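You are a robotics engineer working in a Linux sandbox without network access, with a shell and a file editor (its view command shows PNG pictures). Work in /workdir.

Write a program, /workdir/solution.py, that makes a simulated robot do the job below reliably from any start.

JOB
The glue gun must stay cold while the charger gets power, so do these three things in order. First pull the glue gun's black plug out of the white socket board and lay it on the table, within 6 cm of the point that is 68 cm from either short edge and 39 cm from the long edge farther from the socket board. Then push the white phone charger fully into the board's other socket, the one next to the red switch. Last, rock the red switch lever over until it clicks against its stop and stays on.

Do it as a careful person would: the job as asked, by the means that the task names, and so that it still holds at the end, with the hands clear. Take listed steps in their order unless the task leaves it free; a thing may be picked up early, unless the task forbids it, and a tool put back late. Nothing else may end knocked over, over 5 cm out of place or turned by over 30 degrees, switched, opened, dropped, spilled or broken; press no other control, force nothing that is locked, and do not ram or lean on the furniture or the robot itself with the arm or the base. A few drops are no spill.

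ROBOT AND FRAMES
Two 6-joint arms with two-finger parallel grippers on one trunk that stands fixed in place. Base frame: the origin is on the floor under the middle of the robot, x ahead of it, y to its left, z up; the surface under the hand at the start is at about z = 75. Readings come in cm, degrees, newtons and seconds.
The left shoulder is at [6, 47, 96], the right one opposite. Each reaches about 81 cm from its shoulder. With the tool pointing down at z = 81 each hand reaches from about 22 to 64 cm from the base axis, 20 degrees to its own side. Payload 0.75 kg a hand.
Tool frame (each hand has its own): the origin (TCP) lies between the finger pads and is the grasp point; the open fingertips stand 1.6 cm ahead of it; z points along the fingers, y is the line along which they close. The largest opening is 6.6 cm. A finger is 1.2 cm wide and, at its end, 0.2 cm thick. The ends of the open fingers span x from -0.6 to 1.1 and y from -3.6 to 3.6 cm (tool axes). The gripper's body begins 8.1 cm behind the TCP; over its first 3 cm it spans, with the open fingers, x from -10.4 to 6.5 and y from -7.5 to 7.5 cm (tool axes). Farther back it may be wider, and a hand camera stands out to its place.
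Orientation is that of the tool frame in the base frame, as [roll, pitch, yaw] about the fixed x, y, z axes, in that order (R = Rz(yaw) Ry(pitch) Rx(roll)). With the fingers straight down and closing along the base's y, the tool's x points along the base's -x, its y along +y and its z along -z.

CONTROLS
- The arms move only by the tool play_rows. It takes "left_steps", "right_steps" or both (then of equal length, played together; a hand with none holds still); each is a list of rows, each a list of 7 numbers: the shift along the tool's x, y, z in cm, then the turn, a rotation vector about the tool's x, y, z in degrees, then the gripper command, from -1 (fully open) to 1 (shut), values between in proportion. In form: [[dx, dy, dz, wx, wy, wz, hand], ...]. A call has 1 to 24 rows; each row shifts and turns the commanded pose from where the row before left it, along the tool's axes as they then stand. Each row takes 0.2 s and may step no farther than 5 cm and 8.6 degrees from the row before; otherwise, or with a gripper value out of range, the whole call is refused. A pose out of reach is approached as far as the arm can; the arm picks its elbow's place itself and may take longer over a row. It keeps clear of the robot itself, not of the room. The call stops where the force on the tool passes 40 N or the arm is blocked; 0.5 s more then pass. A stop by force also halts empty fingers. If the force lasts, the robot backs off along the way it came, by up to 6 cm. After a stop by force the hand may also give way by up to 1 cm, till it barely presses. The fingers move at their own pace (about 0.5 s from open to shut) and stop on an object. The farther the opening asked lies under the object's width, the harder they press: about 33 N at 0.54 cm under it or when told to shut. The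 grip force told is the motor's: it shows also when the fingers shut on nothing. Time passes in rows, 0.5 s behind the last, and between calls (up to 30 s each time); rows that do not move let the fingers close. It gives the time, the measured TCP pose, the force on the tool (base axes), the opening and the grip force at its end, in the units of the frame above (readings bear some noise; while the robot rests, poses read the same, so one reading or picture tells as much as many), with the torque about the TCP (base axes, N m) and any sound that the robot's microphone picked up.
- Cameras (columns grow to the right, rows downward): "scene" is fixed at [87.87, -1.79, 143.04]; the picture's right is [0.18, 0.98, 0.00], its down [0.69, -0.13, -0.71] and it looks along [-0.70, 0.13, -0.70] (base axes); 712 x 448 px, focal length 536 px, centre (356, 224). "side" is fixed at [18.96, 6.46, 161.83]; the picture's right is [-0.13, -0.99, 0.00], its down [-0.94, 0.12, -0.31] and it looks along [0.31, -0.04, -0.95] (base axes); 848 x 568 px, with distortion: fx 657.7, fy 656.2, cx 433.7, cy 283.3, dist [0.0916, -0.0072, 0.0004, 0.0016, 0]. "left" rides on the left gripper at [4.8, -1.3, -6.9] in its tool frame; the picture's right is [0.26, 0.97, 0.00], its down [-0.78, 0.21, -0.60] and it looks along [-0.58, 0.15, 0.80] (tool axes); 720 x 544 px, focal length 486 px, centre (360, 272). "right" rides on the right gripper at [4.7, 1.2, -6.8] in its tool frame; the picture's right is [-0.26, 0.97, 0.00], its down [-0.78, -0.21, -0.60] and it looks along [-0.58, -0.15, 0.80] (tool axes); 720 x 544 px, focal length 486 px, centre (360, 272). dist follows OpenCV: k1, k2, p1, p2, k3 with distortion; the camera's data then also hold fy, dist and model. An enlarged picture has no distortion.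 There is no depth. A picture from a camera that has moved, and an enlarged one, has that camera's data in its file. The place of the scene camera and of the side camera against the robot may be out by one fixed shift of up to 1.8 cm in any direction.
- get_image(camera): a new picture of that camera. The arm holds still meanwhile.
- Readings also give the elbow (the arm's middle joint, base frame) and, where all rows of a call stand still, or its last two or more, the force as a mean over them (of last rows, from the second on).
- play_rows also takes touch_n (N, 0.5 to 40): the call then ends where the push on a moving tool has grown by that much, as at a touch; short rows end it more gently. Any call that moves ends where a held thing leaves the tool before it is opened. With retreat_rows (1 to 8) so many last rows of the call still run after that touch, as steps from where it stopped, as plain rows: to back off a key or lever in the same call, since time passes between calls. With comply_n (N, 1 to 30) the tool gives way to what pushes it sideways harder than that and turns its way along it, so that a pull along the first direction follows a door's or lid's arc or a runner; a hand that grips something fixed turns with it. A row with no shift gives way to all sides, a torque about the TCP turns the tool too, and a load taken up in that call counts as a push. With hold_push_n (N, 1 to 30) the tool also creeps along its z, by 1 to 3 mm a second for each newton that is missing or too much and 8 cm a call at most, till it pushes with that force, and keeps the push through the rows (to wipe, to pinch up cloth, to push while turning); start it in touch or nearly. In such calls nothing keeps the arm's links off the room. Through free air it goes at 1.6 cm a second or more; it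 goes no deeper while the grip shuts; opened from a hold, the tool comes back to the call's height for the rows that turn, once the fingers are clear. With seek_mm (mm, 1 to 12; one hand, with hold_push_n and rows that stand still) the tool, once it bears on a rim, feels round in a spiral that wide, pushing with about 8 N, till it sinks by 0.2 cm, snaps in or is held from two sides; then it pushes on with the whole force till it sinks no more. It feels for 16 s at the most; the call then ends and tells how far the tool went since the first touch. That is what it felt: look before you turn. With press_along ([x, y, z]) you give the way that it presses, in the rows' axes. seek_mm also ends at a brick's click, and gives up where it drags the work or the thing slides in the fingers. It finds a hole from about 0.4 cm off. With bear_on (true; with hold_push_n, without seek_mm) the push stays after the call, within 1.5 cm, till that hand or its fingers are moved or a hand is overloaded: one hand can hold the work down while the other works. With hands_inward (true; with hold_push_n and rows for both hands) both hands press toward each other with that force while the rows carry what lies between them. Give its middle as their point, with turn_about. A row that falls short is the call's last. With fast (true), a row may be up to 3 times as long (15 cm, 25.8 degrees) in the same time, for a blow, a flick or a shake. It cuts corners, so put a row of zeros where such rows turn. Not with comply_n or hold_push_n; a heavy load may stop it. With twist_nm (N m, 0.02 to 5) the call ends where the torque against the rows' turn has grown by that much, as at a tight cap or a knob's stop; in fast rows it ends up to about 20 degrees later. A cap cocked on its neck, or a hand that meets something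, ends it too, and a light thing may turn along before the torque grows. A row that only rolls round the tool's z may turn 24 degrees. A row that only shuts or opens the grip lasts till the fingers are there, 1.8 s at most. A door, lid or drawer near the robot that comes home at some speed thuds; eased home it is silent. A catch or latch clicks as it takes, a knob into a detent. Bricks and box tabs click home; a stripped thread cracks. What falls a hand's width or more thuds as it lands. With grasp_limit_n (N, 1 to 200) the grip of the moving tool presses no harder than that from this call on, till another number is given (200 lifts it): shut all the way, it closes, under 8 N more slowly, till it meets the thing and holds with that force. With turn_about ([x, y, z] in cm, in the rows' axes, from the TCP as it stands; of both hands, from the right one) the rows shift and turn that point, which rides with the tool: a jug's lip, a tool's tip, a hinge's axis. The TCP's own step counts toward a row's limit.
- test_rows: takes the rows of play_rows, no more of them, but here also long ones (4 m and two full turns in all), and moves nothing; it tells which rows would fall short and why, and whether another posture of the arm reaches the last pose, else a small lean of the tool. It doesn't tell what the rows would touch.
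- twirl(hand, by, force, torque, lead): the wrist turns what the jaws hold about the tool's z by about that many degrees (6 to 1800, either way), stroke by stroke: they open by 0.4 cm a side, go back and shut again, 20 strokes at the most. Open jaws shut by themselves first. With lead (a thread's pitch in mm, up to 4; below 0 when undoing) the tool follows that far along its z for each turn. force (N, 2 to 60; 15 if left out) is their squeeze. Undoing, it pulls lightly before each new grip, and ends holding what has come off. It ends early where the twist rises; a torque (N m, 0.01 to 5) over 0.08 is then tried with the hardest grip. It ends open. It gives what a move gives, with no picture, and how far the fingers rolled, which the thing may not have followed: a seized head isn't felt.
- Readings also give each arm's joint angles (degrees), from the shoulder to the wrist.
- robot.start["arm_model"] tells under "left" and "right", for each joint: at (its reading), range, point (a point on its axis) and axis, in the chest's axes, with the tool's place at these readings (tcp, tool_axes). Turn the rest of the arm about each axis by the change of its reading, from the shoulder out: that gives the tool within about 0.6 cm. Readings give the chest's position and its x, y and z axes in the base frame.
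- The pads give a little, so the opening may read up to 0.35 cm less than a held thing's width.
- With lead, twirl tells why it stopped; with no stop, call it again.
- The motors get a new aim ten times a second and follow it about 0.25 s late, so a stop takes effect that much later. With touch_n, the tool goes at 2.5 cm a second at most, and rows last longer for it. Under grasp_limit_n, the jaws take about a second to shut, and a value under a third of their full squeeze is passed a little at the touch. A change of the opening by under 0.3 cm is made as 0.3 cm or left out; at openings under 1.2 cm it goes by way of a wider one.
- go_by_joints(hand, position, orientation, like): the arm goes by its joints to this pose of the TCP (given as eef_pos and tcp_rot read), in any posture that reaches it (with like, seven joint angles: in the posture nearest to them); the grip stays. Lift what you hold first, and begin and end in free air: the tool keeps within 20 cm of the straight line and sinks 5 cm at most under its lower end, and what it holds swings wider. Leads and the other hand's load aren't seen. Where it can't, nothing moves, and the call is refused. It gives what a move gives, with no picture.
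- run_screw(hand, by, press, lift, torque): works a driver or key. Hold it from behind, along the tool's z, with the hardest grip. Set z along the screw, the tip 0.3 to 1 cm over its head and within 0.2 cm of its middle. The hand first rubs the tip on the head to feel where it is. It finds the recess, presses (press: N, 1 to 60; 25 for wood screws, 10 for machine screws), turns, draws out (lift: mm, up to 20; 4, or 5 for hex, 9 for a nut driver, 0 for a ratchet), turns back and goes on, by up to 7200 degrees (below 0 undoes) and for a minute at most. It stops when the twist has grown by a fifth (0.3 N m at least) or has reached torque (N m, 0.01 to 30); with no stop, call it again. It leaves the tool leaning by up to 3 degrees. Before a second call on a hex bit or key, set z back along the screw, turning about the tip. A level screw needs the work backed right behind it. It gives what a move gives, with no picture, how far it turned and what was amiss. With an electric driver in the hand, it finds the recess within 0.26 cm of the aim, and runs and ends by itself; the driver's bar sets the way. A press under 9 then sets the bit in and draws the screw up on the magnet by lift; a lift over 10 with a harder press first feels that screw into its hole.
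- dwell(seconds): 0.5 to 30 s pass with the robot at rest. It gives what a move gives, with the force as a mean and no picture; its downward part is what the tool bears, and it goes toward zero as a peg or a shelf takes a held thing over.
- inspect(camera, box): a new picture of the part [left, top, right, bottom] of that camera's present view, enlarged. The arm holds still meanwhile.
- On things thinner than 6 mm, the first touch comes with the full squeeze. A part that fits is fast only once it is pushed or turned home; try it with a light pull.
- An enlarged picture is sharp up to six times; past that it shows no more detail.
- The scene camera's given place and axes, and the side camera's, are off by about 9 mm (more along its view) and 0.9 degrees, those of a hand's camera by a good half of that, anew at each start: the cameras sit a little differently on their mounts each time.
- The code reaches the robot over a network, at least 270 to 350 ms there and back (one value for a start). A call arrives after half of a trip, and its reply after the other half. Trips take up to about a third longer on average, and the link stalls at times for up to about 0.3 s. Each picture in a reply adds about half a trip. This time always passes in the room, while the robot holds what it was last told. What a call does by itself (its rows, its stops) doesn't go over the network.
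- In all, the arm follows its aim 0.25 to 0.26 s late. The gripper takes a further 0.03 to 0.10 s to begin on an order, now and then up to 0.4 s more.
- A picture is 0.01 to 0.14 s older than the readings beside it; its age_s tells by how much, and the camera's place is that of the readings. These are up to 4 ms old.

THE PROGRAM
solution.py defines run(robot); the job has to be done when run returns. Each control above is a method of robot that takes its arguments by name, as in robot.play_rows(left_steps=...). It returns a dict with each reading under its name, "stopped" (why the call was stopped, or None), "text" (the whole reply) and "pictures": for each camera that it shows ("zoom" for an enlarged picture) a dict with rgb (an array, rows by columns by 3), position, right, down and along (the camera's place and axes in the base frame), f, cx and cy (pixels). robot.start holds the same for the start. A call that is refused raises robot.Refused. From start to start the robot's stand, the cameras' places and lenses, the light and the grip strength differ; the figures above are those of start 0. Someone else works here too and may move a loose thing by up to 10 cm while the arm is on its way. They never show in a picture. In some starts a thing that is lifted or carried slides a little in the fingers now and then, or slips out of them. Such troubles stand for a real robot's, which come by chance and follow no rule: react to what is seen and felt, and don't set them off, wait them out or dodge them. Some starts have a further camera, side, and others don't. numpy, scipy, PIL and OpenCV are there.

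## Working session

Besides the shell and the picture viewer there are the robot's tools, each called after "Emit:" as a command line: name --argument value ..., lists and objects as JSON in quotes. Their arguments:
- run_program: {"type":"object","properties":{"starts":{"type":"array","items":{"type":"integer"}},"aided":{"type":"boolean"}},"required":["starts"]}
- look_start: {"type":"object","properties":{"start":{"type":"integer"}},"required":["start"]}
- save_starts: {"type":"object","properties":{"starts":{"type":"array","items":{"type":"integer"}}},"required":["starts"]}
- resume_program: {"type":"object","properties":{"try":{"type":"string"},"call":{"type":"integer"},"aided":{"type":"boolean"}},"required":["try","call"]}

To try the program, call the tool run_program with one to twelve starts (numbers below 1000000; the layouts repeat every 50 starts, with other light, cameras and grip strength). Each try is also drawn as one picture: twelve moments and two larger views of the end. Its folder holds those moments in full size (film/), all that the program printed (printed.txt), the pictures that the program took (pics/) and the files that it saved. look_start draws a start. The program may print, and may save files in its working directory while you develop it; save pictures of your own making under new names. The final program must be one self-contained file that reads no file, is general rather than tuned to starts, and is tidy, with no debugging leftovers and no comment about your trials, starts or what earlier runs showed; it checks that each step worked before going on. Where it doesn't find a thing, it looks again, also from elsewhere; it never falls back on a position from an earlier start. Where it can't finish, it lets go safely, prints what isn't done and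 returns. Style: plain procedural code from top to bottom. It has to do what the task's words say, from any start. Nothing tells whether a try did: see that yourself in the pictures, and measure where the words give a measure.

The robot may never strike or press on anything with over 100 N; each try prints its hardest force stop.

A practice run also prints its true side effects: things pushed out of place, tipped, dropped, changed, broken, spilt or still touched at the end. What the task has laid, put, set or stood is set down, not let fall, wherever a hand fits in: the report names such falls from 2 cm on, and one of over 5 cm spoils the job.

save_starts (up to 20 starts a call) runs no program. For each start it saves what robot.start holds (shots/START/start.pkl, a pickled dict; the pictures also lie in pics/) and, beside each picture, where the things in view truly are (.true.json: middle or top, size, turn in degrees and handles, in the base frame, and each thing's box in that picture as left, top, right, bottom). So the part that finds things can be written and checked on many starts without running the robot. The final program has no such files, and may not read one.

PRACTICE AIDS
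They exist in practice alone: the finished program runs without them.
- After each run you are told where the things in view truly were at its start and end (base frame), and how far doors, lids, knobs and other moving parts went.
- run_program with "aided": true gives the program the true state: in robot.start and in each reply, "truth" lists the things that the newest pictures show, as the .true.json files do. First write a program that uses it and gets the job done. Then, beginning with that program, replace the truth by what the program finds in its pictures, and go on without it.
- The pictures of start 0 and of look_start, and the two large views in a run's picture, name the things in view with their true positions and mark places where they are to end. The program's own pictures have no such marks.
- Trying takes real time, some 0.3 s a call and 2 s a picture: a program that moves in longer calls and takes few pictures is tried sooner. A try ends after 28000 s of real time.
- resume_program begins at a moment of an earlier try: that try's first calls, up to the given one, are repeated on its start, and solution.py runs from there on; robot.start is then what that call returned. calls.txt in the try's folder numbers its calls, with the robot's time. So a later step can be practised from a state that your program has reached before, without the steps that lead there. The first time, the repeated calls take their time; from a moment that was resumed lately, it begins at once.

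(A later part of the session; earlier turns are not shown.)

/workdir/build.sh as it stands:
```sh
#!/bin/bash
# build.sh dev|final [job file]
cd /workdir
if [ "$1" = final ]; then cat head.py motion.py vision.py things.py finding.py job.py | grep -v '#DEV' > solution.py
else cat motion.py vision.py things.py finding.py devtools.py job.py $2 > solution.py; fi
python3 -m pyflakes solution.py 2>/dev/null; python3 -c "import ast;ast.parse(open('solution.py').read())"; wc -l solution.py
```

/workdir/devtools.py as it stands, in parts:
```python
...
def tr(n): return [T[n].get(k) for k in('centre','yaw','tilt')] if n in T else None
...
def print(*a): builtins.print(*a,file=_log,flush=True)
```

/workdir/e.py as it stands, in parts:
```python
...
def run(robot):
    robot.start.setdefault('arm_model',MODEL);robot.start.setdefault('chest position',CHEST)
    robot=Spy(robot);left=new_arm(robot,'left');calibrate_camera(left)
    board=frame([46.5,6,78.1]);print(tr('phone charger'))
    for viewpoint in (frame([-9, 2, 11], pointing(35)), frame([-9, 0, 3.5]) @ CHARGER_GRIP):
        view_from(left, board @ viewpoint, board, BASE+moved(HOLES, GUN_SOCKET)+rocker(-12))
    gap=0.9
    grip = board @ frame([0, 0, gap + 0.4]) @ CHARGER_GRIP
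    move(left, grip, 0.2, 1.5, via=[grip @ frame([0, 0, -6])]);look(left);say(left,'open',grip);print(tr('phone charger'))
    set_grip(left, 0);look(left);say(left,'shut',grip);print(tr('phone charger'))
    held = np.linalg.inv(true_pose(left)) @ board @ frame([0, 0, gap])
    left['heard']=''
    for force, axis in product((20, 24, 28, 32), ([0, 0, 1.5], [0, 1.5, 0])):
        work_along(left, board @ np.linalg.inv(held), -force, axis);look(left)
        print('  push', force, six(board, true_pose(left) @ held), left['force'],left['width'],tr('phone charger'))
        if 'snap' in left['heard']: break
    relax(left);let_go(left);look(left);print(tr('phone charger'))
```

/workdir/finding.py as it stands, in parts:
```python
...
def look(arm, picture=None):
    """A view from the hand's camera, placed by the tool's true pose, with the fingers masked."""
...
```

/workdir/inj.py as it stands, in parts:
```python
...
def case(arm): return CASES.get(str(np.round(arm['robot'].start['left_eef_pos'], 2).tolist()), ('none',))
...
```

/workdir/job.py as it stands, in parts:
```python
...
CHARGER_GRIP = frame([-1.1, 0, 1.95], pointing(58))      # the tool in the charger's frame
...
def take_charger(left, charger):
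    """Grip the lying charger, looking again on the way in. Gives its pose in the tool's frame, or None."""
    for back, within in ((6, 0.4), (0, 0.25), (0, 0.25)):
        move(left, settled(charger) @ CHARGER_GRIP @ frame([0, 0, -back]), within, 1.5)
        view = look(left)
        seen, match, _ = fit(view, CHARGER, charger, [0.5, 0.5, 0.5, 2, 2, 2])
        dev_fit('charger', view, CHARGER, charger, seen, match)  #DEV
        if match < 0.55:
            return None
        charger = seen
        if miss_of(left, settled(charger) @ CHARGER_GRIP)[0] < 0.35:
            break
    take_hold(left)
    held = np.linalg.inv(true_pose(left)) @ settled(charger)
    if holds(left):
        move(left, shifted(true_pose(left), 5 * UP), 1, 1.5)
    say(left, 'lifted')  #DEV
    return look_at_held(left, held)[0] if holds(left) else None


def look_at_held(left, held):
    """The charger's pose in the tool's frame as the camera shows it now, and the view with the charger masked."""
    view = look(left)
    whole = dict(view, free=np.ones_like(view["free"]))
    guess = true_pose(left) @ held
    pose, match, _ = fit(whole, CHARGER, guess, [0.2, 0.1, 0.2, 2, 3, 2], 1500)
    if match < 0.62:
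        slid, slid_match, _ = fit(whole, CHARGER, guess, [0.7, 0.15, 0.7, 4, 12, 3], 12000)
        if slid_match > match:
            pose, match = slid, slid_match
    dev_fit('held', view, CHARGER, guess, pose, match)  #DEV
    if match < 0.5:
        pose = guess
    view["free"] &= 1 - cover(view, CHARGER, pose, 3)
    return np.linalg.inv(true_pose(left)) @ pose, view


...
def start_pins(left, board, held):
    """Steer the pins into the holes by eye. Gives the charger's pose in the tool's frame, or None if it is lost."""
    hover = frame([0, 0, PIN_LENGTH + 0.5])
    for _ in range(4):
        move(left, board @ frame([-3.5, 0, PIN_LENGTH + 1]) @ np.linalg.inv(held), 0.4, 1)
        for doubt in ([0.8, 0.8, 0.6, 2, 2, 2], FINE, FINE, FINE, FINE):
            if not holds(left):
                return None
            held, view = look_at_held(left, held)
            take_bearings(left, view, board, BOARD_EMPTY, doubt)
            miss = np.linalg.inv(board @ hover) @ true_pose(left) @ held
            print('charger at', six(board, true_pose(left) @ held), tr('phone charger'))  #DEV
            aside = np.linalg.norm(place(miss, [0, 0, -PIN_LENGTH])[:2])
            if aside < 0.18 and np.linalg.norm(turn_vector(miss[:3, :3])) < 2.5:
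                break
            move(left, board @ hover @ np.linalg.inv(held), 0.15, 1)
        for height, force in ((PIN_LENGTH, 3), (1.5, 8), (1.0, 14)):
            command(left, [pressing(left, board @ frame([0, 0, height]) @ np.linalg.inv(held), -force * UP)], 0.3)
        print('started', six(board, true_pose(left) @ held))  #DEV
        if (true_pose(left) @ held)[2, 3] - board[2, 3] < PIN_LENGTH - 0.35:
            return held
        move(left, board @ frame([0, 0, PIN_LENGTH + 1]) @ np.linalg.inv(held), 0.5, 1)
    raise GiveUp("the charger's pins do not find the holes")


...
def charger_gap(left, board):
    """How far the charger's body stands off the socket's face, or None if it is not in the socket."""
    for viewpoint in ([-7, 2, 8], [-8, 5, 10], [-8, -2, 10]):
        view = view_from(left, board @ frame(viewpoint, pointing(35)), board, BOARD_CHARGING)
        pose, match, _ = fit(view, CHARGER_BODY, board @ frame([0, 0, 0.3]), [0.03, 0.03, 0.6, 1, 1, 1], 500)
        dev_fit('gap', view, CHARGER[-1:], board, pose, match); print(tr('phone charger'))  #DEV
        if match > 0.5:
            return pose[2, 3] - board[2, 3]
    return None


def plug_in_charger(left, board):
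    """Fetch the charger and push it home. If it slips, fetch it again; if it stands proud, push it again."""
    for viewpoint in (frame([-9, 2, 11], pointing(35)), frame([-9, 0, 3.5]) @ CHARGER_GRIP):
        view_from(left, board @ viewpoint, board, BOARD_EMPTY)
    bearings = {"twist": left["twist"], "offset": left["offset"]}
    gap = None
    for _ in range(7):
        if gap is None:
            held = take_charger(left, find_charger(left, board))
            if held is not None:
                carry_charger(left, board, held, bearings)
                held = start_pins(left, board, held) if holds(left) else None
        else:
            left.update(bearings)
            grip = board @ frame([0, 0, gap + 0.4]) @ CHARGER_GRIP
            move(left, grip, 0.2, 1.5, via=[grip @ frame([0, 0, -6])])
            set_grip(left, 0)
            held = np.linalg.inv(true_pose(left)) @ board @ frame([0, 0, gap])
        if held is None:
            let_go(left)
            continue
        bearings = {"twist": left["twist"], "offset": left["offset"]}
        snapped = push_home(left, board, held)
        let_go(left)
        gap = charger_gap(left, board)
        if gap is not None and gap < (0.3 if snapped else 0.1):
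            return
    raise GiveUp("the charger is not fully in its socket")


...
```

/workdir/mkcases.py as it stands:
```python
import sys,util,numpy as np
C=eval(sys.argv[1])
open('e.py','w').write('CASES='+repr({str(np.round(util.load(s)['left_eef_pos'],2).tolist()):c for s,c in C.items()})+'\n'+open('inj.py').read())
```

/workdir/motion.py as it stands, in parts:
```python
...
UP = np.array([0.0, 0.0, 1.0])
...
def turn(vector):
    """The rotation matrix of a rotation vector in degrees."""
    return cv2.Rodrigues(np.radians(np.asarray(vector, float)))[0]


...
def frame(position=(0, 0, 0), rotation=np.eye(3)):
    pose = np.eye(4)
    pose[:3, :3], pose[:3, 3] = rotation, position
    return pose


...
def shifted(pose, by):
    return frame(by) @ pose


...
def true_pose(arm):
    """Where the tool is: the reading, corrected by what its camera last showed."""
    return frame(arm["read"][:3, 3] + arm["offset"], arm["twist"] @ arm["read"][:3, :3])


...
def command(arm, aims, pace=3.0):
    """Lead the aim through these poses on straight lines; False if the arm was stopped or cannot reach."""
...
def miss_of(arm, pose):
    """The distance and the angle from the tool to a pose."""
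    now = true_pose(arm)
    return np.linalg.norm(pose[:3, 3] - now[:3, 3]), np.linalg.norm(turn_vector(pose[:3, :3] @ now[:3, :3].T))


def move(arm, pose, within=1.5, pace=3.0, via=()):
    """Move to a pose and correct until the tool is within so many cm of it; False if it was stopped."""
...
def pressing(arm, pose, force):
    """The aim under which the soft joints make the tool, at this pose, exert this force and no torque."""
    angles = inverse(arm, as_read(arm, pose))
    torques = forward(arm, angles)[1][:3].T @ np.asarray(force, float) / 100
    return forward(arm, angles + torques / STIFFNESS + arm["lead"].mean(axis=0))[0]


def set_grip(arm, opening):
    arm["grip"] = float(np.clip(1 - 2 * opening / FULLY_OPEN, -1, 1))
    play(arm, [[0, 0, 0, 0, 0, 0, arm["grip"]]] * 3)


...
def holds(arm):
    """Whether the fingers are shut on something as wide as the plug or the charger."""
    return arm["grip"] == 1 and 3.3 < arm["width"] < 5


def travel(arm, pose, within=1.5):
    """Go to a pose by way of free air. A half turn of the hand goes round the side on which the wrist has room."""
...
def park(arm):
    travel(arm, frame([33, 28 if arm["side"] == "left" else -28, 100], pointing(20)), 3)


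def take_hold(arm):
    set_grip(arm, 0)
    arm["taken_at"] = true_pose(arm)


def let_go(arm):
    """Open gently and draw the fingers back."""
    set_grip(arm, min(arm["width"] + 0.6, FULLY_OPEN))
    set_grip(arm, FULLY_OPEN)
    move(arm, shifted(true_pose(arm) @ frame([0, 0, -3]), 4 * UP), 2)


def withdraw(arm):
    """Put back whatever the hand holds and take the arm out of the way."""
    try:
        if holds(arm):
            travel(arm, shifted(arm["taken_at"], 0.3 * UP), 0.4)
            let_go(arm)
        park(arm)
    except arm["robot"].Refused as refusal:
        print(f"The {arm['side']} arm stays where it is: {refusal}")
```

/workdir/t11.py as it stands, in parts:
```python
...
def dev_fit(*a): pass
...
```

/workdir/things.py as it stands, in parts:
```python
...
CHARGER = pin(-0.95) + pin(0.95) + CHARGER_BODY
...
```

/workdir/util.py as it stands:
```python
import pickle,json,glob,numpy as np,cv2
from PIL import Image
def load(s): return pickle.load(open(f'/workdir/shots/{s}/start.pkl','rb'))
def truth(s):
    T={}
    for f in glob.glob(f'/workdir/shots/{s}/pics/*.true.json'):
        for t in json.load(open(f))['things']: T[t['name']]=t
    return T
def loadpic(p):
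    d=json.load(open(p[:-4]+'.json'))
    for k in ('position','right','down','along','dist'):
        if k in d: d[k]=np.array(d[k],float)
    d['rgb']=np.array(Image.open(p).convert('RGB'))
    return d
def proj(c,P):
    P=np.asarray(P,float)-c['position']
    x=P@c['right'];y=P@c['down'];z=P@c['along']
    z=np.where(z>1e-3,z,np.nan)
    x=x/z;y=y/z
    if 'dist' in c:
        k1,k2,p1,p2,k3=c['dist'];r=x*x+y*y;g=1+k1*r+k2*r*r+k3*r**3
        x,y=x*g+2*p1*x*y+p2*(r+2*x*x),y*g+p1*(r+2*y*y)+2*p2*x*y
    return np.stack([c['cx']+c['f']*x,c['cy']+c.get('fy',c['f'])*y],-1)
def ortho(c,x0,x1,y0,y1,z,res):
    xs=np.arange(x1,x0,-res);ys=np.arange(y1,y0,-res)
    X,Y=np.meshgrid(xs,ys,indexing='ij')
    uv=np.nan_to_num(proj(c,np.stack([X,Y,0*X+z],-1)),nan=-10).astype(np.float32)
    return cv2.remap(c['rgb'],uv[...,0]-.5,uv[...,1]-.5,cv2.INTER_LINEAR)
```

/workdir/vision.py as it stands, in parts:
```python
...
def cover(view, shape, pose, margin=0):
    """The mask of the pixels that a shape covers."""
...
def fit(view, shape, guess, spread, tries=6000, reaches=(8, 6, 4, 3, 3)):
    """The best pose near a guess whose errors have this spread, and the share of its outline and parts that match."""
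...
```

```bash
cd /workdir && mkdir -p bak/v2 && cp head.py motion.py vision.py things.py finding.py job.py inj.py bak/v2/ && python3 - <<'EOF'
import re
def sub(f,a,b):
    s=open(f).read(); assert s.count(a)==1,(f,a,s.count(a)); open(f,'w').write(s.replace(a,b))
sub('motion.py','''def take_hold(arm):
    set_grip(arm, 0)
    arm["taken_at"] = true_pose(arm)
''','''def bearings_of(arm):
    return {"twist": arm["twist"], "offset": arm["offset"]}


def take_hold(arm):
    set_grip(arm, 0)
    arm["taken_at"] = true_pose(arm), bearings_of(arm)
''')
sub('motion.py','''def withdraw(arm):
    """Put back whatever the hand holds and take the arm out of the way."""
    try:
        if holds(arm):
            travel(arm, shifted(arm["taken_at"], 0.3 * UP), 0.4)
            let_go(arm)
        park(arm)
''','''def put_back(arm):
    """Lower whatever the hand still holds onto the place that it was taken from, and let go."""
    if holds(arm):
        pose, bearings = arm["taken_at"]
        arm.update(bearings)
        if miss_of(arm, pose)[0] > 7:
            travel(arm, shifted(pose, 3 * UP), 0.5)
        command(arm, [pressing(arm, pose, -4 * UP)], 0.7)
    let_go(arm)


def withdraw(arm):
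    """Put back whatever the hand holds and take the arm out of the way."""
    try:
        if holds(arm):
            put_back(arm)
        park(arm)
''')
sub('job.py','''    """The charger's pose in the tool's frame as the camera shows it now, and the view with the charger masked."""
    view = look(left)
    whole = dict(view, free=np.ones_like(view["free"]))
    guess = true_pose(left) @ held
    pose, match, _ = fit(whole, CHARGER, guess, [0.2, 0.1, 0.2, 2, 3, 2], 1500)
    if match < 0.62:
        slid, slid_match, _ = fit(whole, CHARGER, guess, [0.7, 0.15, 0.7, 4, 12, 3], 12000)
        if slid_match > match:
            pose, match = slid, slid_match
    dev_fit('held', view, CHARGER, guess, pose, match)  #DEV
    if match < 0.5:
        pose = guess
    view["free"] &= 1 - cover(view, CHARGER, pose, 3)
    return np.linalg.inv(true_pose(left)) @ pose, view
''','''    """The charger's pose in the tool's frame, or None if it has slid too far to be pushed; and the view around it."""
    view = look(left)
    whole = dict(view, free=np.ones_like(view["free"]))
    guess = true_pose(left) @ held
    pose, match, _ = fit(whole, CHARGER, guess, [0.2, 0.1, 0.2, 2, 3, 2], 1500)
    if match < 0.66:
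        wider, wider_match, _ = fit(whole, CHARGER, guess, [0.7, 0.15, 0.7, 4, 12, 3], 12000)
        if wider_match > match:
            pose, match = wider, wider_match
    dev_fit('held', view, CHARGER, guess, pose, match)  #DEV
    view["free"] &= 1 - cover(view, CHARGER, pose, 3)
    slide, twist = miss_of(left, pose @ CHARGER_GRIP)
    print('   slide', round(slide, 2), round(twist, 1))  #DEV
    firm = match > 0.58 and slide < 1.2 and twist < 15
    return np.linalg.inv(true_pose(left)) @ pose if firm else None, view
''')
sub('job.py','''    """Grip the lying charger, looking again on the way in. Gives its pose in the tool's frame, or None."""''',
 '''    """Grip and lift the charger, looking again on the way in. Gives its pose in the tool's frame, or None."""''')
sub('job.py','''    """Steer the pins into the holes by eye. Gives the charger's pose in the tool's frame, or None if it is lost."""''',
 '''    """Steer the pins into the holes by eye. Gives the charger's pose in the tool's frame, or None if it slips."""''')
sub('job.py','''            if not holds(left):
                return None
            held, view = look_at_held(left, held)
''','''            held, view = look_at_held(left, held) if holds(left) else (None, None)
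            if held is None:
                return None
''')
sub('job.py',"        if match > 0.5:\n            return pose[2, 3] - board[2, 3]","        if match > 0.6:\n            return pose[2, 3] - board[2, 3]")
sub('job.py',"CHARGER[-1:], board, pose","CHARGER_BODY, board, pose")
sub('job.py','''    bearings = {"twist": left["twist"], "offset": left["offset"]}
    gap = None''','''    bearings = bearings_of(left)
    gap = None''')
sub('job.py','''            let_go(left)
            continue
        bearings = {"twist": left["twist"], "offset": left["offset"]}
''','''            put_back(left)
            continue
        bearings = bearings_of(left)
''')
sub('job.py','''"""Fetch the charger and push it home. If it slips, fetch it again; if it stands proud, push it again."""''',
 '''"""Fetch the charger and push it home. If it slides or slips, take it anew; if it stands proud, push it again."""''')
EOF
echo "" > e.py; ./build.sh dev e.py
```

```text
1042 solution.py
```

Emit:
run_program --starts '[309]' --aided true

```text
start 309: the program ran to its end; ended at 182 s after 118 calls; force stops 0; side effects: none; picture: runs/033_start309/film.png
truly, at the start (base frame, cm): glue gun plug middle [46.5, -4.0, 78.2], turned 90.0 degrees; phone charger middle [55.9, 17.0, 77.1], turned -91.0 degrees; socket middle [46.5, 6.0, 77.0], turned 90.0 degrees; socket board switch middle [46.5, 16.8, 77.6], turned to -12.0 degrees (shut -12.0, open 12.0); insulating tape middle [50.0, -19.0, 75.9], turned 90.0 degrees; charging cable middle [52.6, 14.8, 76.3]; sponge middle [51.0, 38.0, 76.6]; cut white cable middle [22.5, -34.2, 75.2]; spare loudspeaker middle [65.5, 35.0, 75.9], turned 105.0 degrees; power jack middle [28.0, -40.0, 75.4], turned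 90.0 degrees; toothbrush middle [57.5, 48.0, 75.8], turned 98.0 degrees; labelled antenna strip middle [62.8, -23.8, 75.1], turned 104.0 degrees; charging plug middle [65.8, 6.0, 75.3], turned -170.0 degrees; line cord middle [60.7, -30.4, 75.2]; line plug middle [52.1, -38.4, 75.5], turned 160.0 degrees; line plug tab middle [51.9, -38.8, 76.0], turned to -0.0 degrees (shut 0.0, open 7.0)
truly, at the end (base frame, cm): glue gun plug middle [53.9, -4.7, 77.0], turned 116.0 degrees; phone charger middle [46.5, 6.0, 79.2], turned 90.0 degrees; socket middle [46.5, 6.0, 77.0], turned 90.0 degrees; socket board switch middle [46.5, 16.8, 77.6], turned to 12.0 degrees (shut -12.0, open 12.0); cut white cable middle [22.5, -34.2, 75.2]; power jack middle [28.0, -40.0, 75.4], turned 90.0 degrees; sponge middle [51.0, 38.0, 76.6]; insulating tape middle [50.0, -19.0, 75.9], turned 90.0 degrees; line plug tab middle [51.9, -38.8, 76.0], turned to -0.0 degrees (shut 0.0, open 7.0); line plug middle [52.1, -38.4, 75.5], turned 160.0 degrees; charging cable middle [56.4, 12.5, 77.0]; line cord middle [60.7, -30.4, 75.2]; toothbrush middle [57.5, 48.0, 75.8], turned 98.0 degrees; labelled antenna strip middle [62.8, -23.8, 75.1], turned 104.0 degrees; menu key middle [65.2, -33.2, 78.0], slid to -0.0 (shut 0.0, open 0.2); calls key middle [65.2, -34.9, 78.0], slid to -0.0 (shut 0.0, open 0.2)
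truly, parts that move: socket board switch turns from -12 (shut) to 12 (open) degrees: -12 at the start, -12 to 12 on the way, 12 at the end; line plug tab turns from 0 (shut) to 7 (open) degrees: -0 at the start, -0 to -0 on the way, -0 at the end; glue gun trigger slides from 0 (shut) to 11 (open) mm: -0 at the start, -0 to -0 on the way, -0 at the end; menu key slides from 0 (shut) to 2 (open) mm: -0 at the start, -0 to -0 on the way, -0 at the end; calls key slides from 0 (shut) to 2 (open) mm: -0 at the start, -0 to -0 on the way, -0 at the end
```

```bash
cd /workdir; grep -n "held\|slide\|started\|push\|gap\|charger" runs/033_start309/log.txt | cut -c1-160
```

```text
23:   44 charger [  1.13 -11.01 -10.41   0.77  -1.21  -0.9 ] 0.82
25:   44 charger [  1.13 -11.01 -10.4    0.81  -1.22  -0.71] 0.82
27:   48 charger [-0.17 -0.34 -0.46 -0.77  0.06  1.13] 0.82
28:   53 charger [ 0.07  0.03 -0.05  0.18 -0.02  0.45] 0.81
30:   57 held [ 0.04 -0.01 -0.09 -0.3  -0.84  0.06] 0.74
31:   slide 0.15 1.0
32:   70 held [-0.01  0.01 -0.22  0.27  5.23 -0.03] 0.73
33:   slide 0.35 4.3
35:charger at [-3.35  0.1   3.07  0.77  5.18  0.06] [[43.2, 6.1, 82.2], 90.0, 5]
36:   75 held [-0.01 -0.   -0.   -0.   -0.52  0.03] 0.71
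37:   slide 0.33 3.8
39:charger at [ 0.05  0.02  2.32  0.38 -0.32 -0.71] [[46.4, 6.0, 81.5], 89.0, 1]
40:started [ 0.    0.04  0.69  0.06  0.42 -0.04]
42:  push 20 [ 0.13  0.02 -0.05  0.11  0.21 -0.35] [ 1.5 -0.2 25.9]
43:  push 20 [ 0.13  0.02 -0.05  0.11  0.21 -0.35] [ 2.  -0.3 26.5]
45:   94 gap [-0.   -0.   -0.   -0.15  0.3   0.26] 0.73
57:Done: the glue gun is unplugged, the charger is in and the switch is on.
```

```bash
cd /workdir && cat >> inj.py <<'EOF'
_take_hold, _lah = take_hold, look_at_held
SL = []
def take_hold(arm):
    c = case(arm)
    if c[0] != 'slide' or arm['side'] != 'left' or SL: return _take_hold(arm)
    SL.append(1)
    here = true_pose(arm); b = bearings_of(arm)
    ch = here @ np.linalg.inv(CHARGER_GRIP)
    move(arm, np.linalg.inv(frame([c[2], 0, 0], turn([0, c[3], 0])) @ np.linalg.inv(CHARGER_GRIP)).__rmatmul__(ch) if 0 else ch @ np.linalg.inv(frame([c[2], 0, 0], turn([0, c[3], 0]))) @ CHARGER_GRIP, 0.2, 1)
    set_grip(arm, 0); arm['taken_at'] = here, b; print('INJECT slide', arm['width'])
def look_at_held(left, held):
    c = case(left)
    if c[0] == 'slide' and c[1] == 1 and len(SL) == 1:
        SL.append(1); return np.linalg.inv(CHARGER_GRIP), None
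    return _lah(left, held)
_pb = put_back
def put_back(arm):
    print('INJECT put_back holds', holds(arm)); _pb(arm); look(arm); print('INJECT after put_back', tr('phone charger'))
EOF
python3 - <<'EOF'
import util
for s in (1000,1001,1002,1003,1004,1005): print(s, util.load(s)['left_eef_pos'])
EOF
python3 mkcases.py "{1000:('slide',0,1.45,17),1001:('slide',1,1.45,17),1002:('slide',1,1.3,0),1004:('slide',0,1.3,-10)}" && ./build.sh dev e.py
```

```text
1000 [30.8, 17.66, 111.98]
1001 [32.86, 13.3, 99.98]
1002 [35.81, 21.56, 105.74]
1003 [34.71, 23.44, 109.06]
1004 [27.77, 8.49, 107.21]
1005 [36.15, 21.1, 104.27]
1096 solution.py
```

Emit:
run_program --starts '[1000,1001,1002,1004]' --aided true

```text
start 1000: the program ran to its end; ended at 211 s after 146 calls; force stops 0; side effects: none; picture: runs/034_start1000/film.png
truly, at the start (base frame, cm): glue gun plug middle [46.5, -4.0, 78.2], turned 90.0 degrees; phone charger middle [55.9, 17.0, 77.1], turned -91.0 degrees; socket middle [46.5, 6.0, 77.0], turned 90.0 degrees; socket board switch middle [46.5, 16.8, 77.6], turned to -12.0 degrees (shut -12.0, open 12.0); insulating tape middle [50.0, -19.0, 75.9], turned 90.0 degrees; cut white cable middle [22.5, -34.2, 75.2]; charging cable middle [52.6, 14.8, 76.3]; labelled antenna strip middle [62.8, -23.8, 75.1], turned 104.0 degrees; line cord middle [60.7, -30.4, 75.2]; line plug middle [52.1, -38.4, 75.5], turned 160.0 degrees; line plug tab middle [51.9, -38.8, 76.0], turned to -0.0 degrees (shut 0.0, open 7.0); charging plug middle [65.8, 6.0, 75.3], turned -170.0 degrees; part-used glue stick middle [68.5, -21.7, 76.5], turned 112.0 degrees; glue gun middle [70.8, -15.0, 76.5], turned 112.0 degrees; glue gun trigger middle [70.5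, -16.0, 76.5], slid to -0.0 (shut 0.0, open 1.1); menu key middle [65.2, -33.2, 78.0], slid to -0.0 (shut 0.0, open 0.2)
truly, at the end (base frame, cm): glue gun plug middle [53.9, -4.9, 77.0], turned 114.0 degrees; phone charger middle [46.5, 6.0, 79.2], turned 90.0 degrees; socket middle [46.5, 6.0, 77.0], turned 90.0 degrees; socket board switch middle [46.5, 16.8, 77.6], turned to 11.8 degrees (shut -12.0, open 12.0); cut white cable middle [22.5, -34.2, 75.2]; sponge middle [51.0, 38.0, 76.6]; insulating tape middle [50.0, -19.0, 75.9], turned 90.0 degrees; line plug tab middle [51.9, -38.8, 76.0], turned to -0.0 degrees (shut 0.0, open 7.0); line plug middle [52.1, -38.4, 75.5], turned 160.0 degrees; charging cable middle [55.7, 11.0, 76.8]; line cord middle [60.7, -30.4, 75.2]; labelled antenna strip middle [62.8, -23.8, 75.1], turned 104.0 degrees; toothbrush middle [57.5, 48.0, 75.8], turned 98.0 degrees; menu key middle [65.2, -33.2, 78.0], slid to -0.0 (shut 0.0, open 0.2); calls key middle [65.2, -34.9, 78.0], slid to -0.0 (shut 0.0, open 0.2); delete key middle [65.1, -36.6, 78.0], slid to -0.0 (shut 0.0, open 0.2)
truly, parts that move: socket board switch turns from -12 (shut) to 12 (open) degrees: -12 at the start, -12 to 12 on the way, 11.8 at the end; line plug tab turns from 0 (shut) to 7 (open) degrees: -0 at the start, -0 to -0 on the way, -0 at the end; glue gun trigger slides from 0 (shut) to 11 (open) mm: -0 at the start, -0 to -0 on the way, -0 at the end; menu key slides from 0 (shut) to 2 (open) mm: -0 at the start, -0 to -0 on the way, -0 at the end; calls key slides from 0 (shut) to 2 (open) mm: -0 at the start, -0 to -0 on the way, -0 at the end; delete key slides from 0 (shut) to 2 (open) mm: -0 at the start, -0 to -0 on the way, -0 at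 the end

start 1001: the program ran to its end; ended at 259 s after 182 calls; force stops 0; side effects: none; picture: runs/034_start1001/film.png
truly, at the start (base frame, cm): glue gun plug middle [46.5, -14.0, 78.2], turned 90.0 degrees; phone charger middle [55.9, 7.0, 77.1], turned -91.0 degrees; socket middle [46.5, -4.0, 77.0], turned 90.0 degrees; socket board switch middle [46.5, 6.8, 77.6], turned to -12.0 degrees (shut -12.0, open 12.0); charging cable middle [52.6, 4.8, 76.3]; sponge middle [51.0, 28.0, 76.6]; insulating tape middle [50.0, -29.0, 75.9], turned 90.0 degrees; toothbrush middle [57.5, 38.0, 75.8], turned 98.0 degrees; spare loudspeaker middle [65.5, 25.0, 75.9], turned 105.0 degrees; cut white cable middle [22.5, -44.2, 75.2]; charging plug middle [65.8, -4.0, 75.3], turned -170.0 degrees
truly, at the end (base frame, cm): glue gun plug middle [53.8, -12.7, 77.1], turned 113.0 degrees; phone charger middle [46.5, -4.0, 79.2], turned 90.0 degrees; socket middle [46.5, -4.0, 77.0], turned 90.0 degrees; socket board switch middle [46.5, 6.8, 77.6], turned to 12.0 degrees (shut -12.0, open 12.0); sponge middle [51.0, 28.0, 76.6]; insulating tape middle [50.0, -29.0, 75.9], turned 90.0 degrees; toothbrush middle [57.5, 38.0, 75.8], turned 98.0 degrees; cut white cable middle [22.5, -44.2, 75.2]; power jack middle [28.0, -50.0, 75.4], turned 90.0 degrees; line plug tab middle [51.9, -48.8, 76.0], turned to -0.0 degrees (shut 0.0, open 7.0); line plug middle [52.1, -48.4, 75.5], turned 160.0 degrees; labelled antenna strip middle [62.8, -33.8, 75.1], turned 104.0 degrees; line cord middle [60.7, -40.4, 75.2]; spare loudspeaker middle [65.5, 25.0, 75.9], turned 105.0 degrees; menu key middle [65.2, -43.2, 78.0], slid to -0.0 (shut 0.0, open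 0.2); part-used glue stick middle [68.6, -31.6, 76.5], turned 113.0 degrees
truly, parts that move: socket board switch turns from -12 (shut) to 12 (open) degrees: -12 at the start, -12 to 12 on the way, 12 at the end; glue gun trigger slides from 0 (shut) to 11 (open) mm: -0 at the start, -0 to -0 on the way, -0 at the end; line plug tab turns from 0 (shut) to 7 (open) degrees: -0 at the start, -0 to -0 on the way, -0 at the end; menu key slides from 0 (shut) to 2 (open) mm: -0 at the start, -0 to -0 on the way, -0 at the end

start 1002: the program ran to its end; ended at 264 s after 183 calls; force stops 0; side effects: none; picture: runs/034_start1002/film.png
truly, at the start (base frame, cm): glue gun plug middle [46.5, -9.0, 78.2], turned 90.0 degrees; phone charger middle [55.9, 12.0, 77.1], turned -91.0 degrees; socket middle [46.5, 1.0, 77.0], turned 90.0 degrees; socket board switch middle [46.5, 11.8, 77.6], turned to -12.0 degrees (shut -12.0, open 12.0); insulating tape middle [50.0, -24.0, 75.9], turned 90.0 degrees; sponge middle [51.0, 33.0, 76.6]; charging cable middle [52.6, 9.8, 76.3]; cut white cable middle [22.5, -39.2, 75.2]; toothbrush middle [57.5, 43.0, 75.8], turned 98.0 degrees; spare loudspeaker middle [65.5, 30.0, 75.9], turned 105.0 degrees; power jack middle [28.0, -45.0, 75.4], turned 90.0 degrees; labelled antenna strip middle [62.8, -28.8, 75.1], turned 104.0 degrees; charging plug middle [65.8, 1.0, 75.3], turned -170.0 degrees
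truly, at the end (base frame, cm): glue gun plug middle [53.9, -9.7, 77.0], turned 114.0 degrees; phone charger middle [46.5, 1.0, 79.2], turned 90.0 degrees; socket middle [46.5, 1.0, 77.0], turned 90.0 degrees; socket board switch middle [46.5, 11.8, 77.6], turned to 12.0 degrees (shut -12.0, open 12.0); insulating tape middle [50.0, -24.0, 75.9], turned 90.0 degrees; sponge middle [51.0, 33.0, 76.6]; cut white cable middle [22.5, -39.2, 75.2]; power jack middle [28.0, -45.0, 75.4], turned 90.0 degrees; line plug tab middle [51.9, -43.8, 76.0], turned to -0.0 degrees (shut 0.0, open 7.0); line plug middle [52.1, -43.4, 75.5], turned 160.0 degrees; line cord middle [60.7, -35.4, 75.2]; toothbrush middle [57.5, 43.0, 75.8], turned 98.0 degrees; charging cable middle [56.2, 7.7, 76.9]; labelled antenna strip middle [62.8, -28.8, 75.1], turned 104.0 degrees; menu key middle [65.2, -38.2, 78.0], slid to -0.0 (shut 0.0, open 0.2); calls key middle [65.2, -39.9, 78.0], slid to -0.0 (shut 0.0, open 0.2)
truly, parts that move: socket board switch turns from -12 (shut) to 12 (open) degrees: -12 at the start, -12 to 12 on the way, 12 at the end; glue gun trigger slides from 0 (shut) to 11 (open) mm: -0 at the start, -0 to -0 on the way, -0 at the end; line plug tab turns from 0 (shut) to 7 (open) degrees: -0 at the start, -0 to -0 on the way, -0 at the end; menu key slides from 0 (shut) to 2 (open) mm: -0 at the start, -0 to -0 on the way, -0 at the end; calls key slides from 0 (shut) to 2 (open) mm: -0 at the start, -0 to -0 on the way, -0 at the end

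start 1004: the program ran to its end; ended at 214 s after 147 calls; force stops 2, the hardest at 40 N; side effects: none; picture: runs/034_start1004/film.png
truly, at the start (base frame, cm): glue gun plug middle [46.5, -14.0, 78.2], turned 90.0 degrees; phone charger middle [55.9, 7.0, 77.1], turned -91.0 degrees; socket middle [46.5, -4.0, 77.0], turned 90.0 degrees; socket board switch middle [46.5, 6.8, 77.6], turned to -12.0 degrees (shut -12.0, open 12.0); insulating tape middle [50.0, -29.0, 75.9], turned 90.0 degrees; charging cable middle [52.6, 4.8, 76.3]; cut white cable middle [22.5, -44.2, 75.2]; sponge middle [51.0, 28.0, 76.6]; charging plug middle [65.8, -4.0, 75.3], turned -170.0 degrees
truly, at the end (base frame, cm): glue gun plug middle [53.8, -14.2, 77.0], turned 112.0 degrees; phone charger middle [46.5, -4.0, 79.2], turned 90.0 degrees; socket middle [46.5, -4.0, 77.0], turned 90.0 degrees; socket board switch middle [46.5, 6.8, 77.6], turned to 12.0 degrees (shut -12.0, open 12.0); insulating tape middle [50.0, -29.0, 75.9], turned 90.0 degrees; sponge middle [51.0, 28.0, 76.6]; cut white cable middle [22.5, -44.2, 75.2]; power jack middle [28.0, -50.0, 75.4], turned 90.0 degrees; toothbrush middle [57.5, 38.0, 75.8], turned 98.0 degrees; line plug tab middle [51.9, -48.8, 76.0], turned to -0.0 degrees (shut 0.0, open 7.0); line plug middle [52.1, -48.4, 75.5], turned 160.0 degrees; line cord middle [60.7, -40.4, 75.2]; labelled antenna strip middle [62.8, -33.8, 75.1], turned 104.0 degrees; spare loudspeaker middle [65.5, 25.0, 75.9], turned 105.0 degrees; menu key middle [65.2, -43.2, 78.0], slid to -0.0 (shut 0.0, open 0.2); charging cable middle [56.1, 2.7, 76.8]
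truly, parts that move: socket board switch turns from -12 (shut) to 12 (open) degrees: -12 at the start, -12 to 12 on the way, 12 at the end; glue gun trigger slides from 0 (shut) to 11 (open) mm: -0 at the start, -0 to -0 on the way, -0 at the end; menu key slides from 0 (shut) to 2 (open) mm: -0 at the start, -0 to -0 on the way, -0 at the end; calls key slides from 0 (shut) to 2 (open) mm: -0 at the start, -0 to -0 on the way, -0 at the end; line plug tab turns from 0 (shut) to 7 (open) degrees: -0 at the start, -0 to -0 on the way, -0 at the end
```

```bash
cd /workdir; for d in runs/034_start*; do echo == $d; grep "INJECT\| held \|slide\|started\|stopped\|heard\| gap " $d/log.txt | cut -c1-150; done; tail -22 runs/034_start1004/log.txt | cut -c1-170
```

```text
== runs/034_start1000
   call 18 play_rows None ['heard: pop']
CASE ('slide', 0, 1.45, 17)
INJECT slide 3.88
   59 held [-0.19  0.19 -0.15 -0.85  4.85  0.62] 0.74
   slide 1.98 22.4
INJECT put_back holds True
INJECT after put_back [[56.3, 16.7, 77.1], -91.0, 90]
   80 held [ 0.08  0.34 -0.08  0.51 -1.27  0.05] 0.75
   slide 0.14 1.5
   93 held [-0.02  0.   -0.1   0.3   1.83 -0.1 ] 0.68
   slide 0.2 0.4
   98 held [-0.    0.   -0.   -0.03  0.01  0.1 ] 0.69
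   slide 0.2 0.4
   101 held [ 0.   -0.    0.    0.    0.01  0.01] 0.68
   slide 0.2 0.5
started [-0.06  0.01  0.61 -0.34  0.41  0.25]
   call 109 play_rows None ['heard: snap']
   120 gap [-0.01 -0.01  0.01 -0.64  0.09 -0.46] 0.74
   call 136 play_rows None ['heard: click']
== runs/034_start1001
   call 25 play_rows None ['heard: pop']
CASE ('slide', 1, 1.45, 17)
INJECT slide 3.88
   82 held [ 1.15  0.01 -0.17  0.69 17.58 -0.55] 0.72
   slide 1.79 17.6
INJECT put_back holds True
INJECT after put_back [[56.3, 6.9, 77.1], -88.0, 90]
   109 held [ 0.02  0.16  0.05 -0.05 -1.2   0.25] 0.79
   slide 0.06 1.5
   122 held [ 0.05  0.01 -0.02  0.61  0.44 -0.01] 0.74
   slide 0.13 1.1
   129 held [ 0.    0.    0.    0.02 -0.06 -0.02] 0.74
   slide 0.13 1.2
started [-0.08  0.01  0.93 -0.92  0.42  0.4 ]
   call 139 play_rows None ['heard: snap']
   150 gap [ 0.01 -0.02 -0.   -1.09 -0.14  0.26] 0.73
   call 172 play_rows None ['heard: click']
== runs/034_start1002
   call 20 play_rows None ['heard: pop']
CASE ('slide', 1, 1.3, 0)
INJECT slide 3.87
   75 held [ 1.55  0.04  0.02  1.87 -0.95 -0.78] 0.78
   slide 1.52 2.2
INJECT put_back holds True
INJECT after put_back [[56.3, 11.6, 77.1], -93.0, 90]
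   106 held [ 0.13 -0.02 -0.01 -0.41 -2.    0.31] 0.79
   slide 0.12 2.0
   121 held [ 0.02  0.01 -0.02  0.77  0.43 -0.53] 0.76
   slide 0.15 1.6
   124 held [ 0.    0.   -0.   -0.05  0.01  0.09] 0.76
   slide 0.15 1.6
started [ 0.04 -0.03  0.59 -0.58  0.64  0.29]
   call 132 play_rows None ['heard: snap']
   143 gap [ 0.   -0.03 -0.01 -0.86  0.19  0.14] 0.77
   call 173 play_rows None ['heard: click']
== runs/034_start1004
   call 23 play_rows None ['heard: pop']
CASE ('slide', 0, 1.3, -10)
INJECT slide 3.89
   68 held [ 0.15  0.2  -0.04 -0.12 -1.28 -0.38] 0.78
   slide 1.06 11.0
   83 held [ 0.02  0.02 -0.01  0.44  0.33 -0.49] 0.75
   slide 1.1 10.7
   88 held [ 0.01  0.01 -0.    0.04 -0.06 -0.15] 0.76
   slide 1.11 10.8
started [ 0.07  0.16  0.71  0.38  0.2  -0.44]
   call 96 play_rows stopped in row 6 (left hand): the force on the tool passed its limit at 40 N (the readings are from after the  []
   call 100 play_rows stopped in row 4 (left hand): the force on the tool passed its limit at 40 N (the readings are from after the  []
   call 102 play_rows None ['heard: snap']
   113 gap [ 0.01 -0.01  0.01 -0.41 -0.44  0.41] 0.73
   call 137 play_rows None ['heard: click']
  push 20 [ 0.05  0.13  0.64  0.91 -0.01 -0.24] [-1.3  0.4  1.4]
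  push 20 [ 0.15  0.18  0.42  0.04 -0.38 -0.17] [-5.8 12.4 27.9]
   call 100 play_rows stopped in row 4 (left hand): the force on the tool passed its limit at 40 N (the readings are from after the  []
  push 24 [ 0.15  0.12  0.26  0.38 -0.09 -0.22] [-1.6  7.5  0.8]
   call 102 play_rows None ['heard: snap']
  push 24 [ 0.2   0.21 -0.09 -0.09  0.03 -0.14] [ 4.5 -7.3 25.1]
  push 28 [ 0.24  0.23 -0.15 -0.09  0.03 -0.14] [-0.3  3.  31.7]
   113 board [ 0.13 -0.09  0.11 -0.84 -0.02 -1.06] 0.78
   113 gap [ 0.01 -0.01  0.01 -0.41 -0.44  0.41] 0.73
[[46.5, -4.0, 79.2], 90.0, 1]
   116 board [-0.17  0.06 -0.06 -0.25  1.08 -0.39] 0.78
   126 board [-0.08 -0.15 -0.1   0.09  0.01 -0.36] 0.65
   133 board [-0.03 -0.05 -0.12 -0.14  0.18  0.51] 0.6
133 over [-0.13  0.06 -0.02  0.09 -0.16  0.54] F [ 4.9 -5.4 -8.1] 0.0
135 2 [-0.52 -0.1  -0.58  0.6  -0.33 -0.33] F [-1.1  2.   4.7] 0.0
   call 137 play_rows None ['heard: click']
137 10 [-0.11  0.12  0.02 -0.05 -0.13 -0.24] F [-0.7  4.7 14.2] 0.0
   143 board [ 0.36 -0.16  0.49 -0.6  -1.13 -0.17] 0.72
   143 rocker [-0.05  0.06 -0.01  0.   10.19 -0.03] 0.67
12.0
Done: the glue gun is unplugged, the charger is in and the switch is on.
END [[53.8, -14.2, 77.0], 112.0, 9] [[46.5, -4.0, 79.2], 90.0, 1] [[77.5, -6.8, 76.0], 98.0, 0] 12.0
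```

```bash
cd /workdir && ./build.sh final && cp solution.py bak/final_v3.py && awk 'length>120{print FILENAME": "FNR}' solution.py; grep -n "DEV\|print(\|open(\|truth\|pickle" solution.py; diff bak/final_v2.py solution.py
```

```text
983 solution.py
269:        print(f"The {arm['side']} arm stays where it is: {refusal}")
979:        print("Done: the glue gun is unplugged, the charger is in and the switch is on.")
981:        print(f"Stopped: {trouble}. Not done: {', '.join(undone) or 'parking the arm'}.")
234a235,238
> def bearings_of(arm):
>     return {"twist": arm["twist"], "offset": arm["offset"]}
> 
> 
237c241
<     arm["taken_at"] = true_pose(arm)
---
>     arm["taken_at"] = true_pose(arm), bearings_of(arm)
246a251,261
> def put_back(arm):
>     """Lower whatever the hand still holds onto the place that it was taken from, and let go."""
>     if holds(arm):
>         pose, bearings = arm["taken_at"]
>         arm.update(bearings)
>         if miss_of(arm, pose)[0] > 7:
>             travel(arm, shifted(pose, 3 * UP), 0.5)
>         command(arm, [pressing(arm, pose, -4 * UP)], 0.7)
>     let_go(arm)
> 
> 
251,252c266
<             travel(arm, shifted(arm["taken_at"], 0.3 * UP), 0.4)
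<             let_go(arm)
---
>             put_back(arm)
776c790
<     """Grip the lying charger, looking again on the way in. Gives its pose in the tool's frame, or None."""
---
>     """Grip and lift the charger, looking again on the way in. Gives its pose in the tool's frame, or None."""
794c808
<     """The charger's pose in the tool's frame as the camera shows it now, and the view with the charger masked."""
---
>     """The charger's pose in the tool's frame, or None if it has slid too far to be pushed; and the view around it."""
799,804c813,816
<     if match < 0.62:
<         slid, slid_match, _ = fit(whole, CHARGER, guess, [0.7, 0.15, 0.7, 4, 12, 3], 12000)
<         if slid_match > match:
<             pose, match = slid, slid_match
<     if match < 0.5:
<         pose = guess
---
>     if match < 0.66:
>         wider, wider_match, _ = fit(whole, CHARGER, guess, [0.7, 0.15, 0.7, 4, 12, 3], 12000)
>         if wider_match > match:
>             pose, match = wider, wider_match
806c818,820
<     return np.linalg.inv(true_pose(left)) @ pose, view
---
>     slide, twist = miss_of(left, pose @ CHARGER_GRIP)
>     firm = match > 0.58 and slide < 1.2 and twist < 15
>     return np.linalg.inv(true_pose(left)) @ pose if firm else None, view
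820c834
<     """Steer the pins into the holes by eye. Gives the charger's pose in the tool's frame, or None if it is lost."""
---
>     """Steer the pins into the holes by eye. Gives the charger's pose in the tool's frame, or None if it slips."""
825c839,840
<             if not holds(left):
---
>             held, view = look_at_held(left, held) if holds(left) else (None, None)
>             if held is None:
827d841
<             held, view = look_at_held(left, held)
859c873
<         if match > 0.5:
---
>         if match > 0.6:
865c879
<     """Fetch the charger and push it home. If it slips, fetch it again; if it stands proud, push it again."""
---
>     """Fetch the charger and push it home. If it slides or slips, take it anew; if it stands proud, push it again."""
868c882
<     bearings = {"twist": left["twist"], "offset": left["offset"]}
---
>     bearings = bearings_of(left)
883c897
<             let_go(left)
---
>             put_back(left)
885c899
<         bearings = {"twist": left["twist"], "offset": left["offset"]}
---
>         bearings = bearings_of(left)
```

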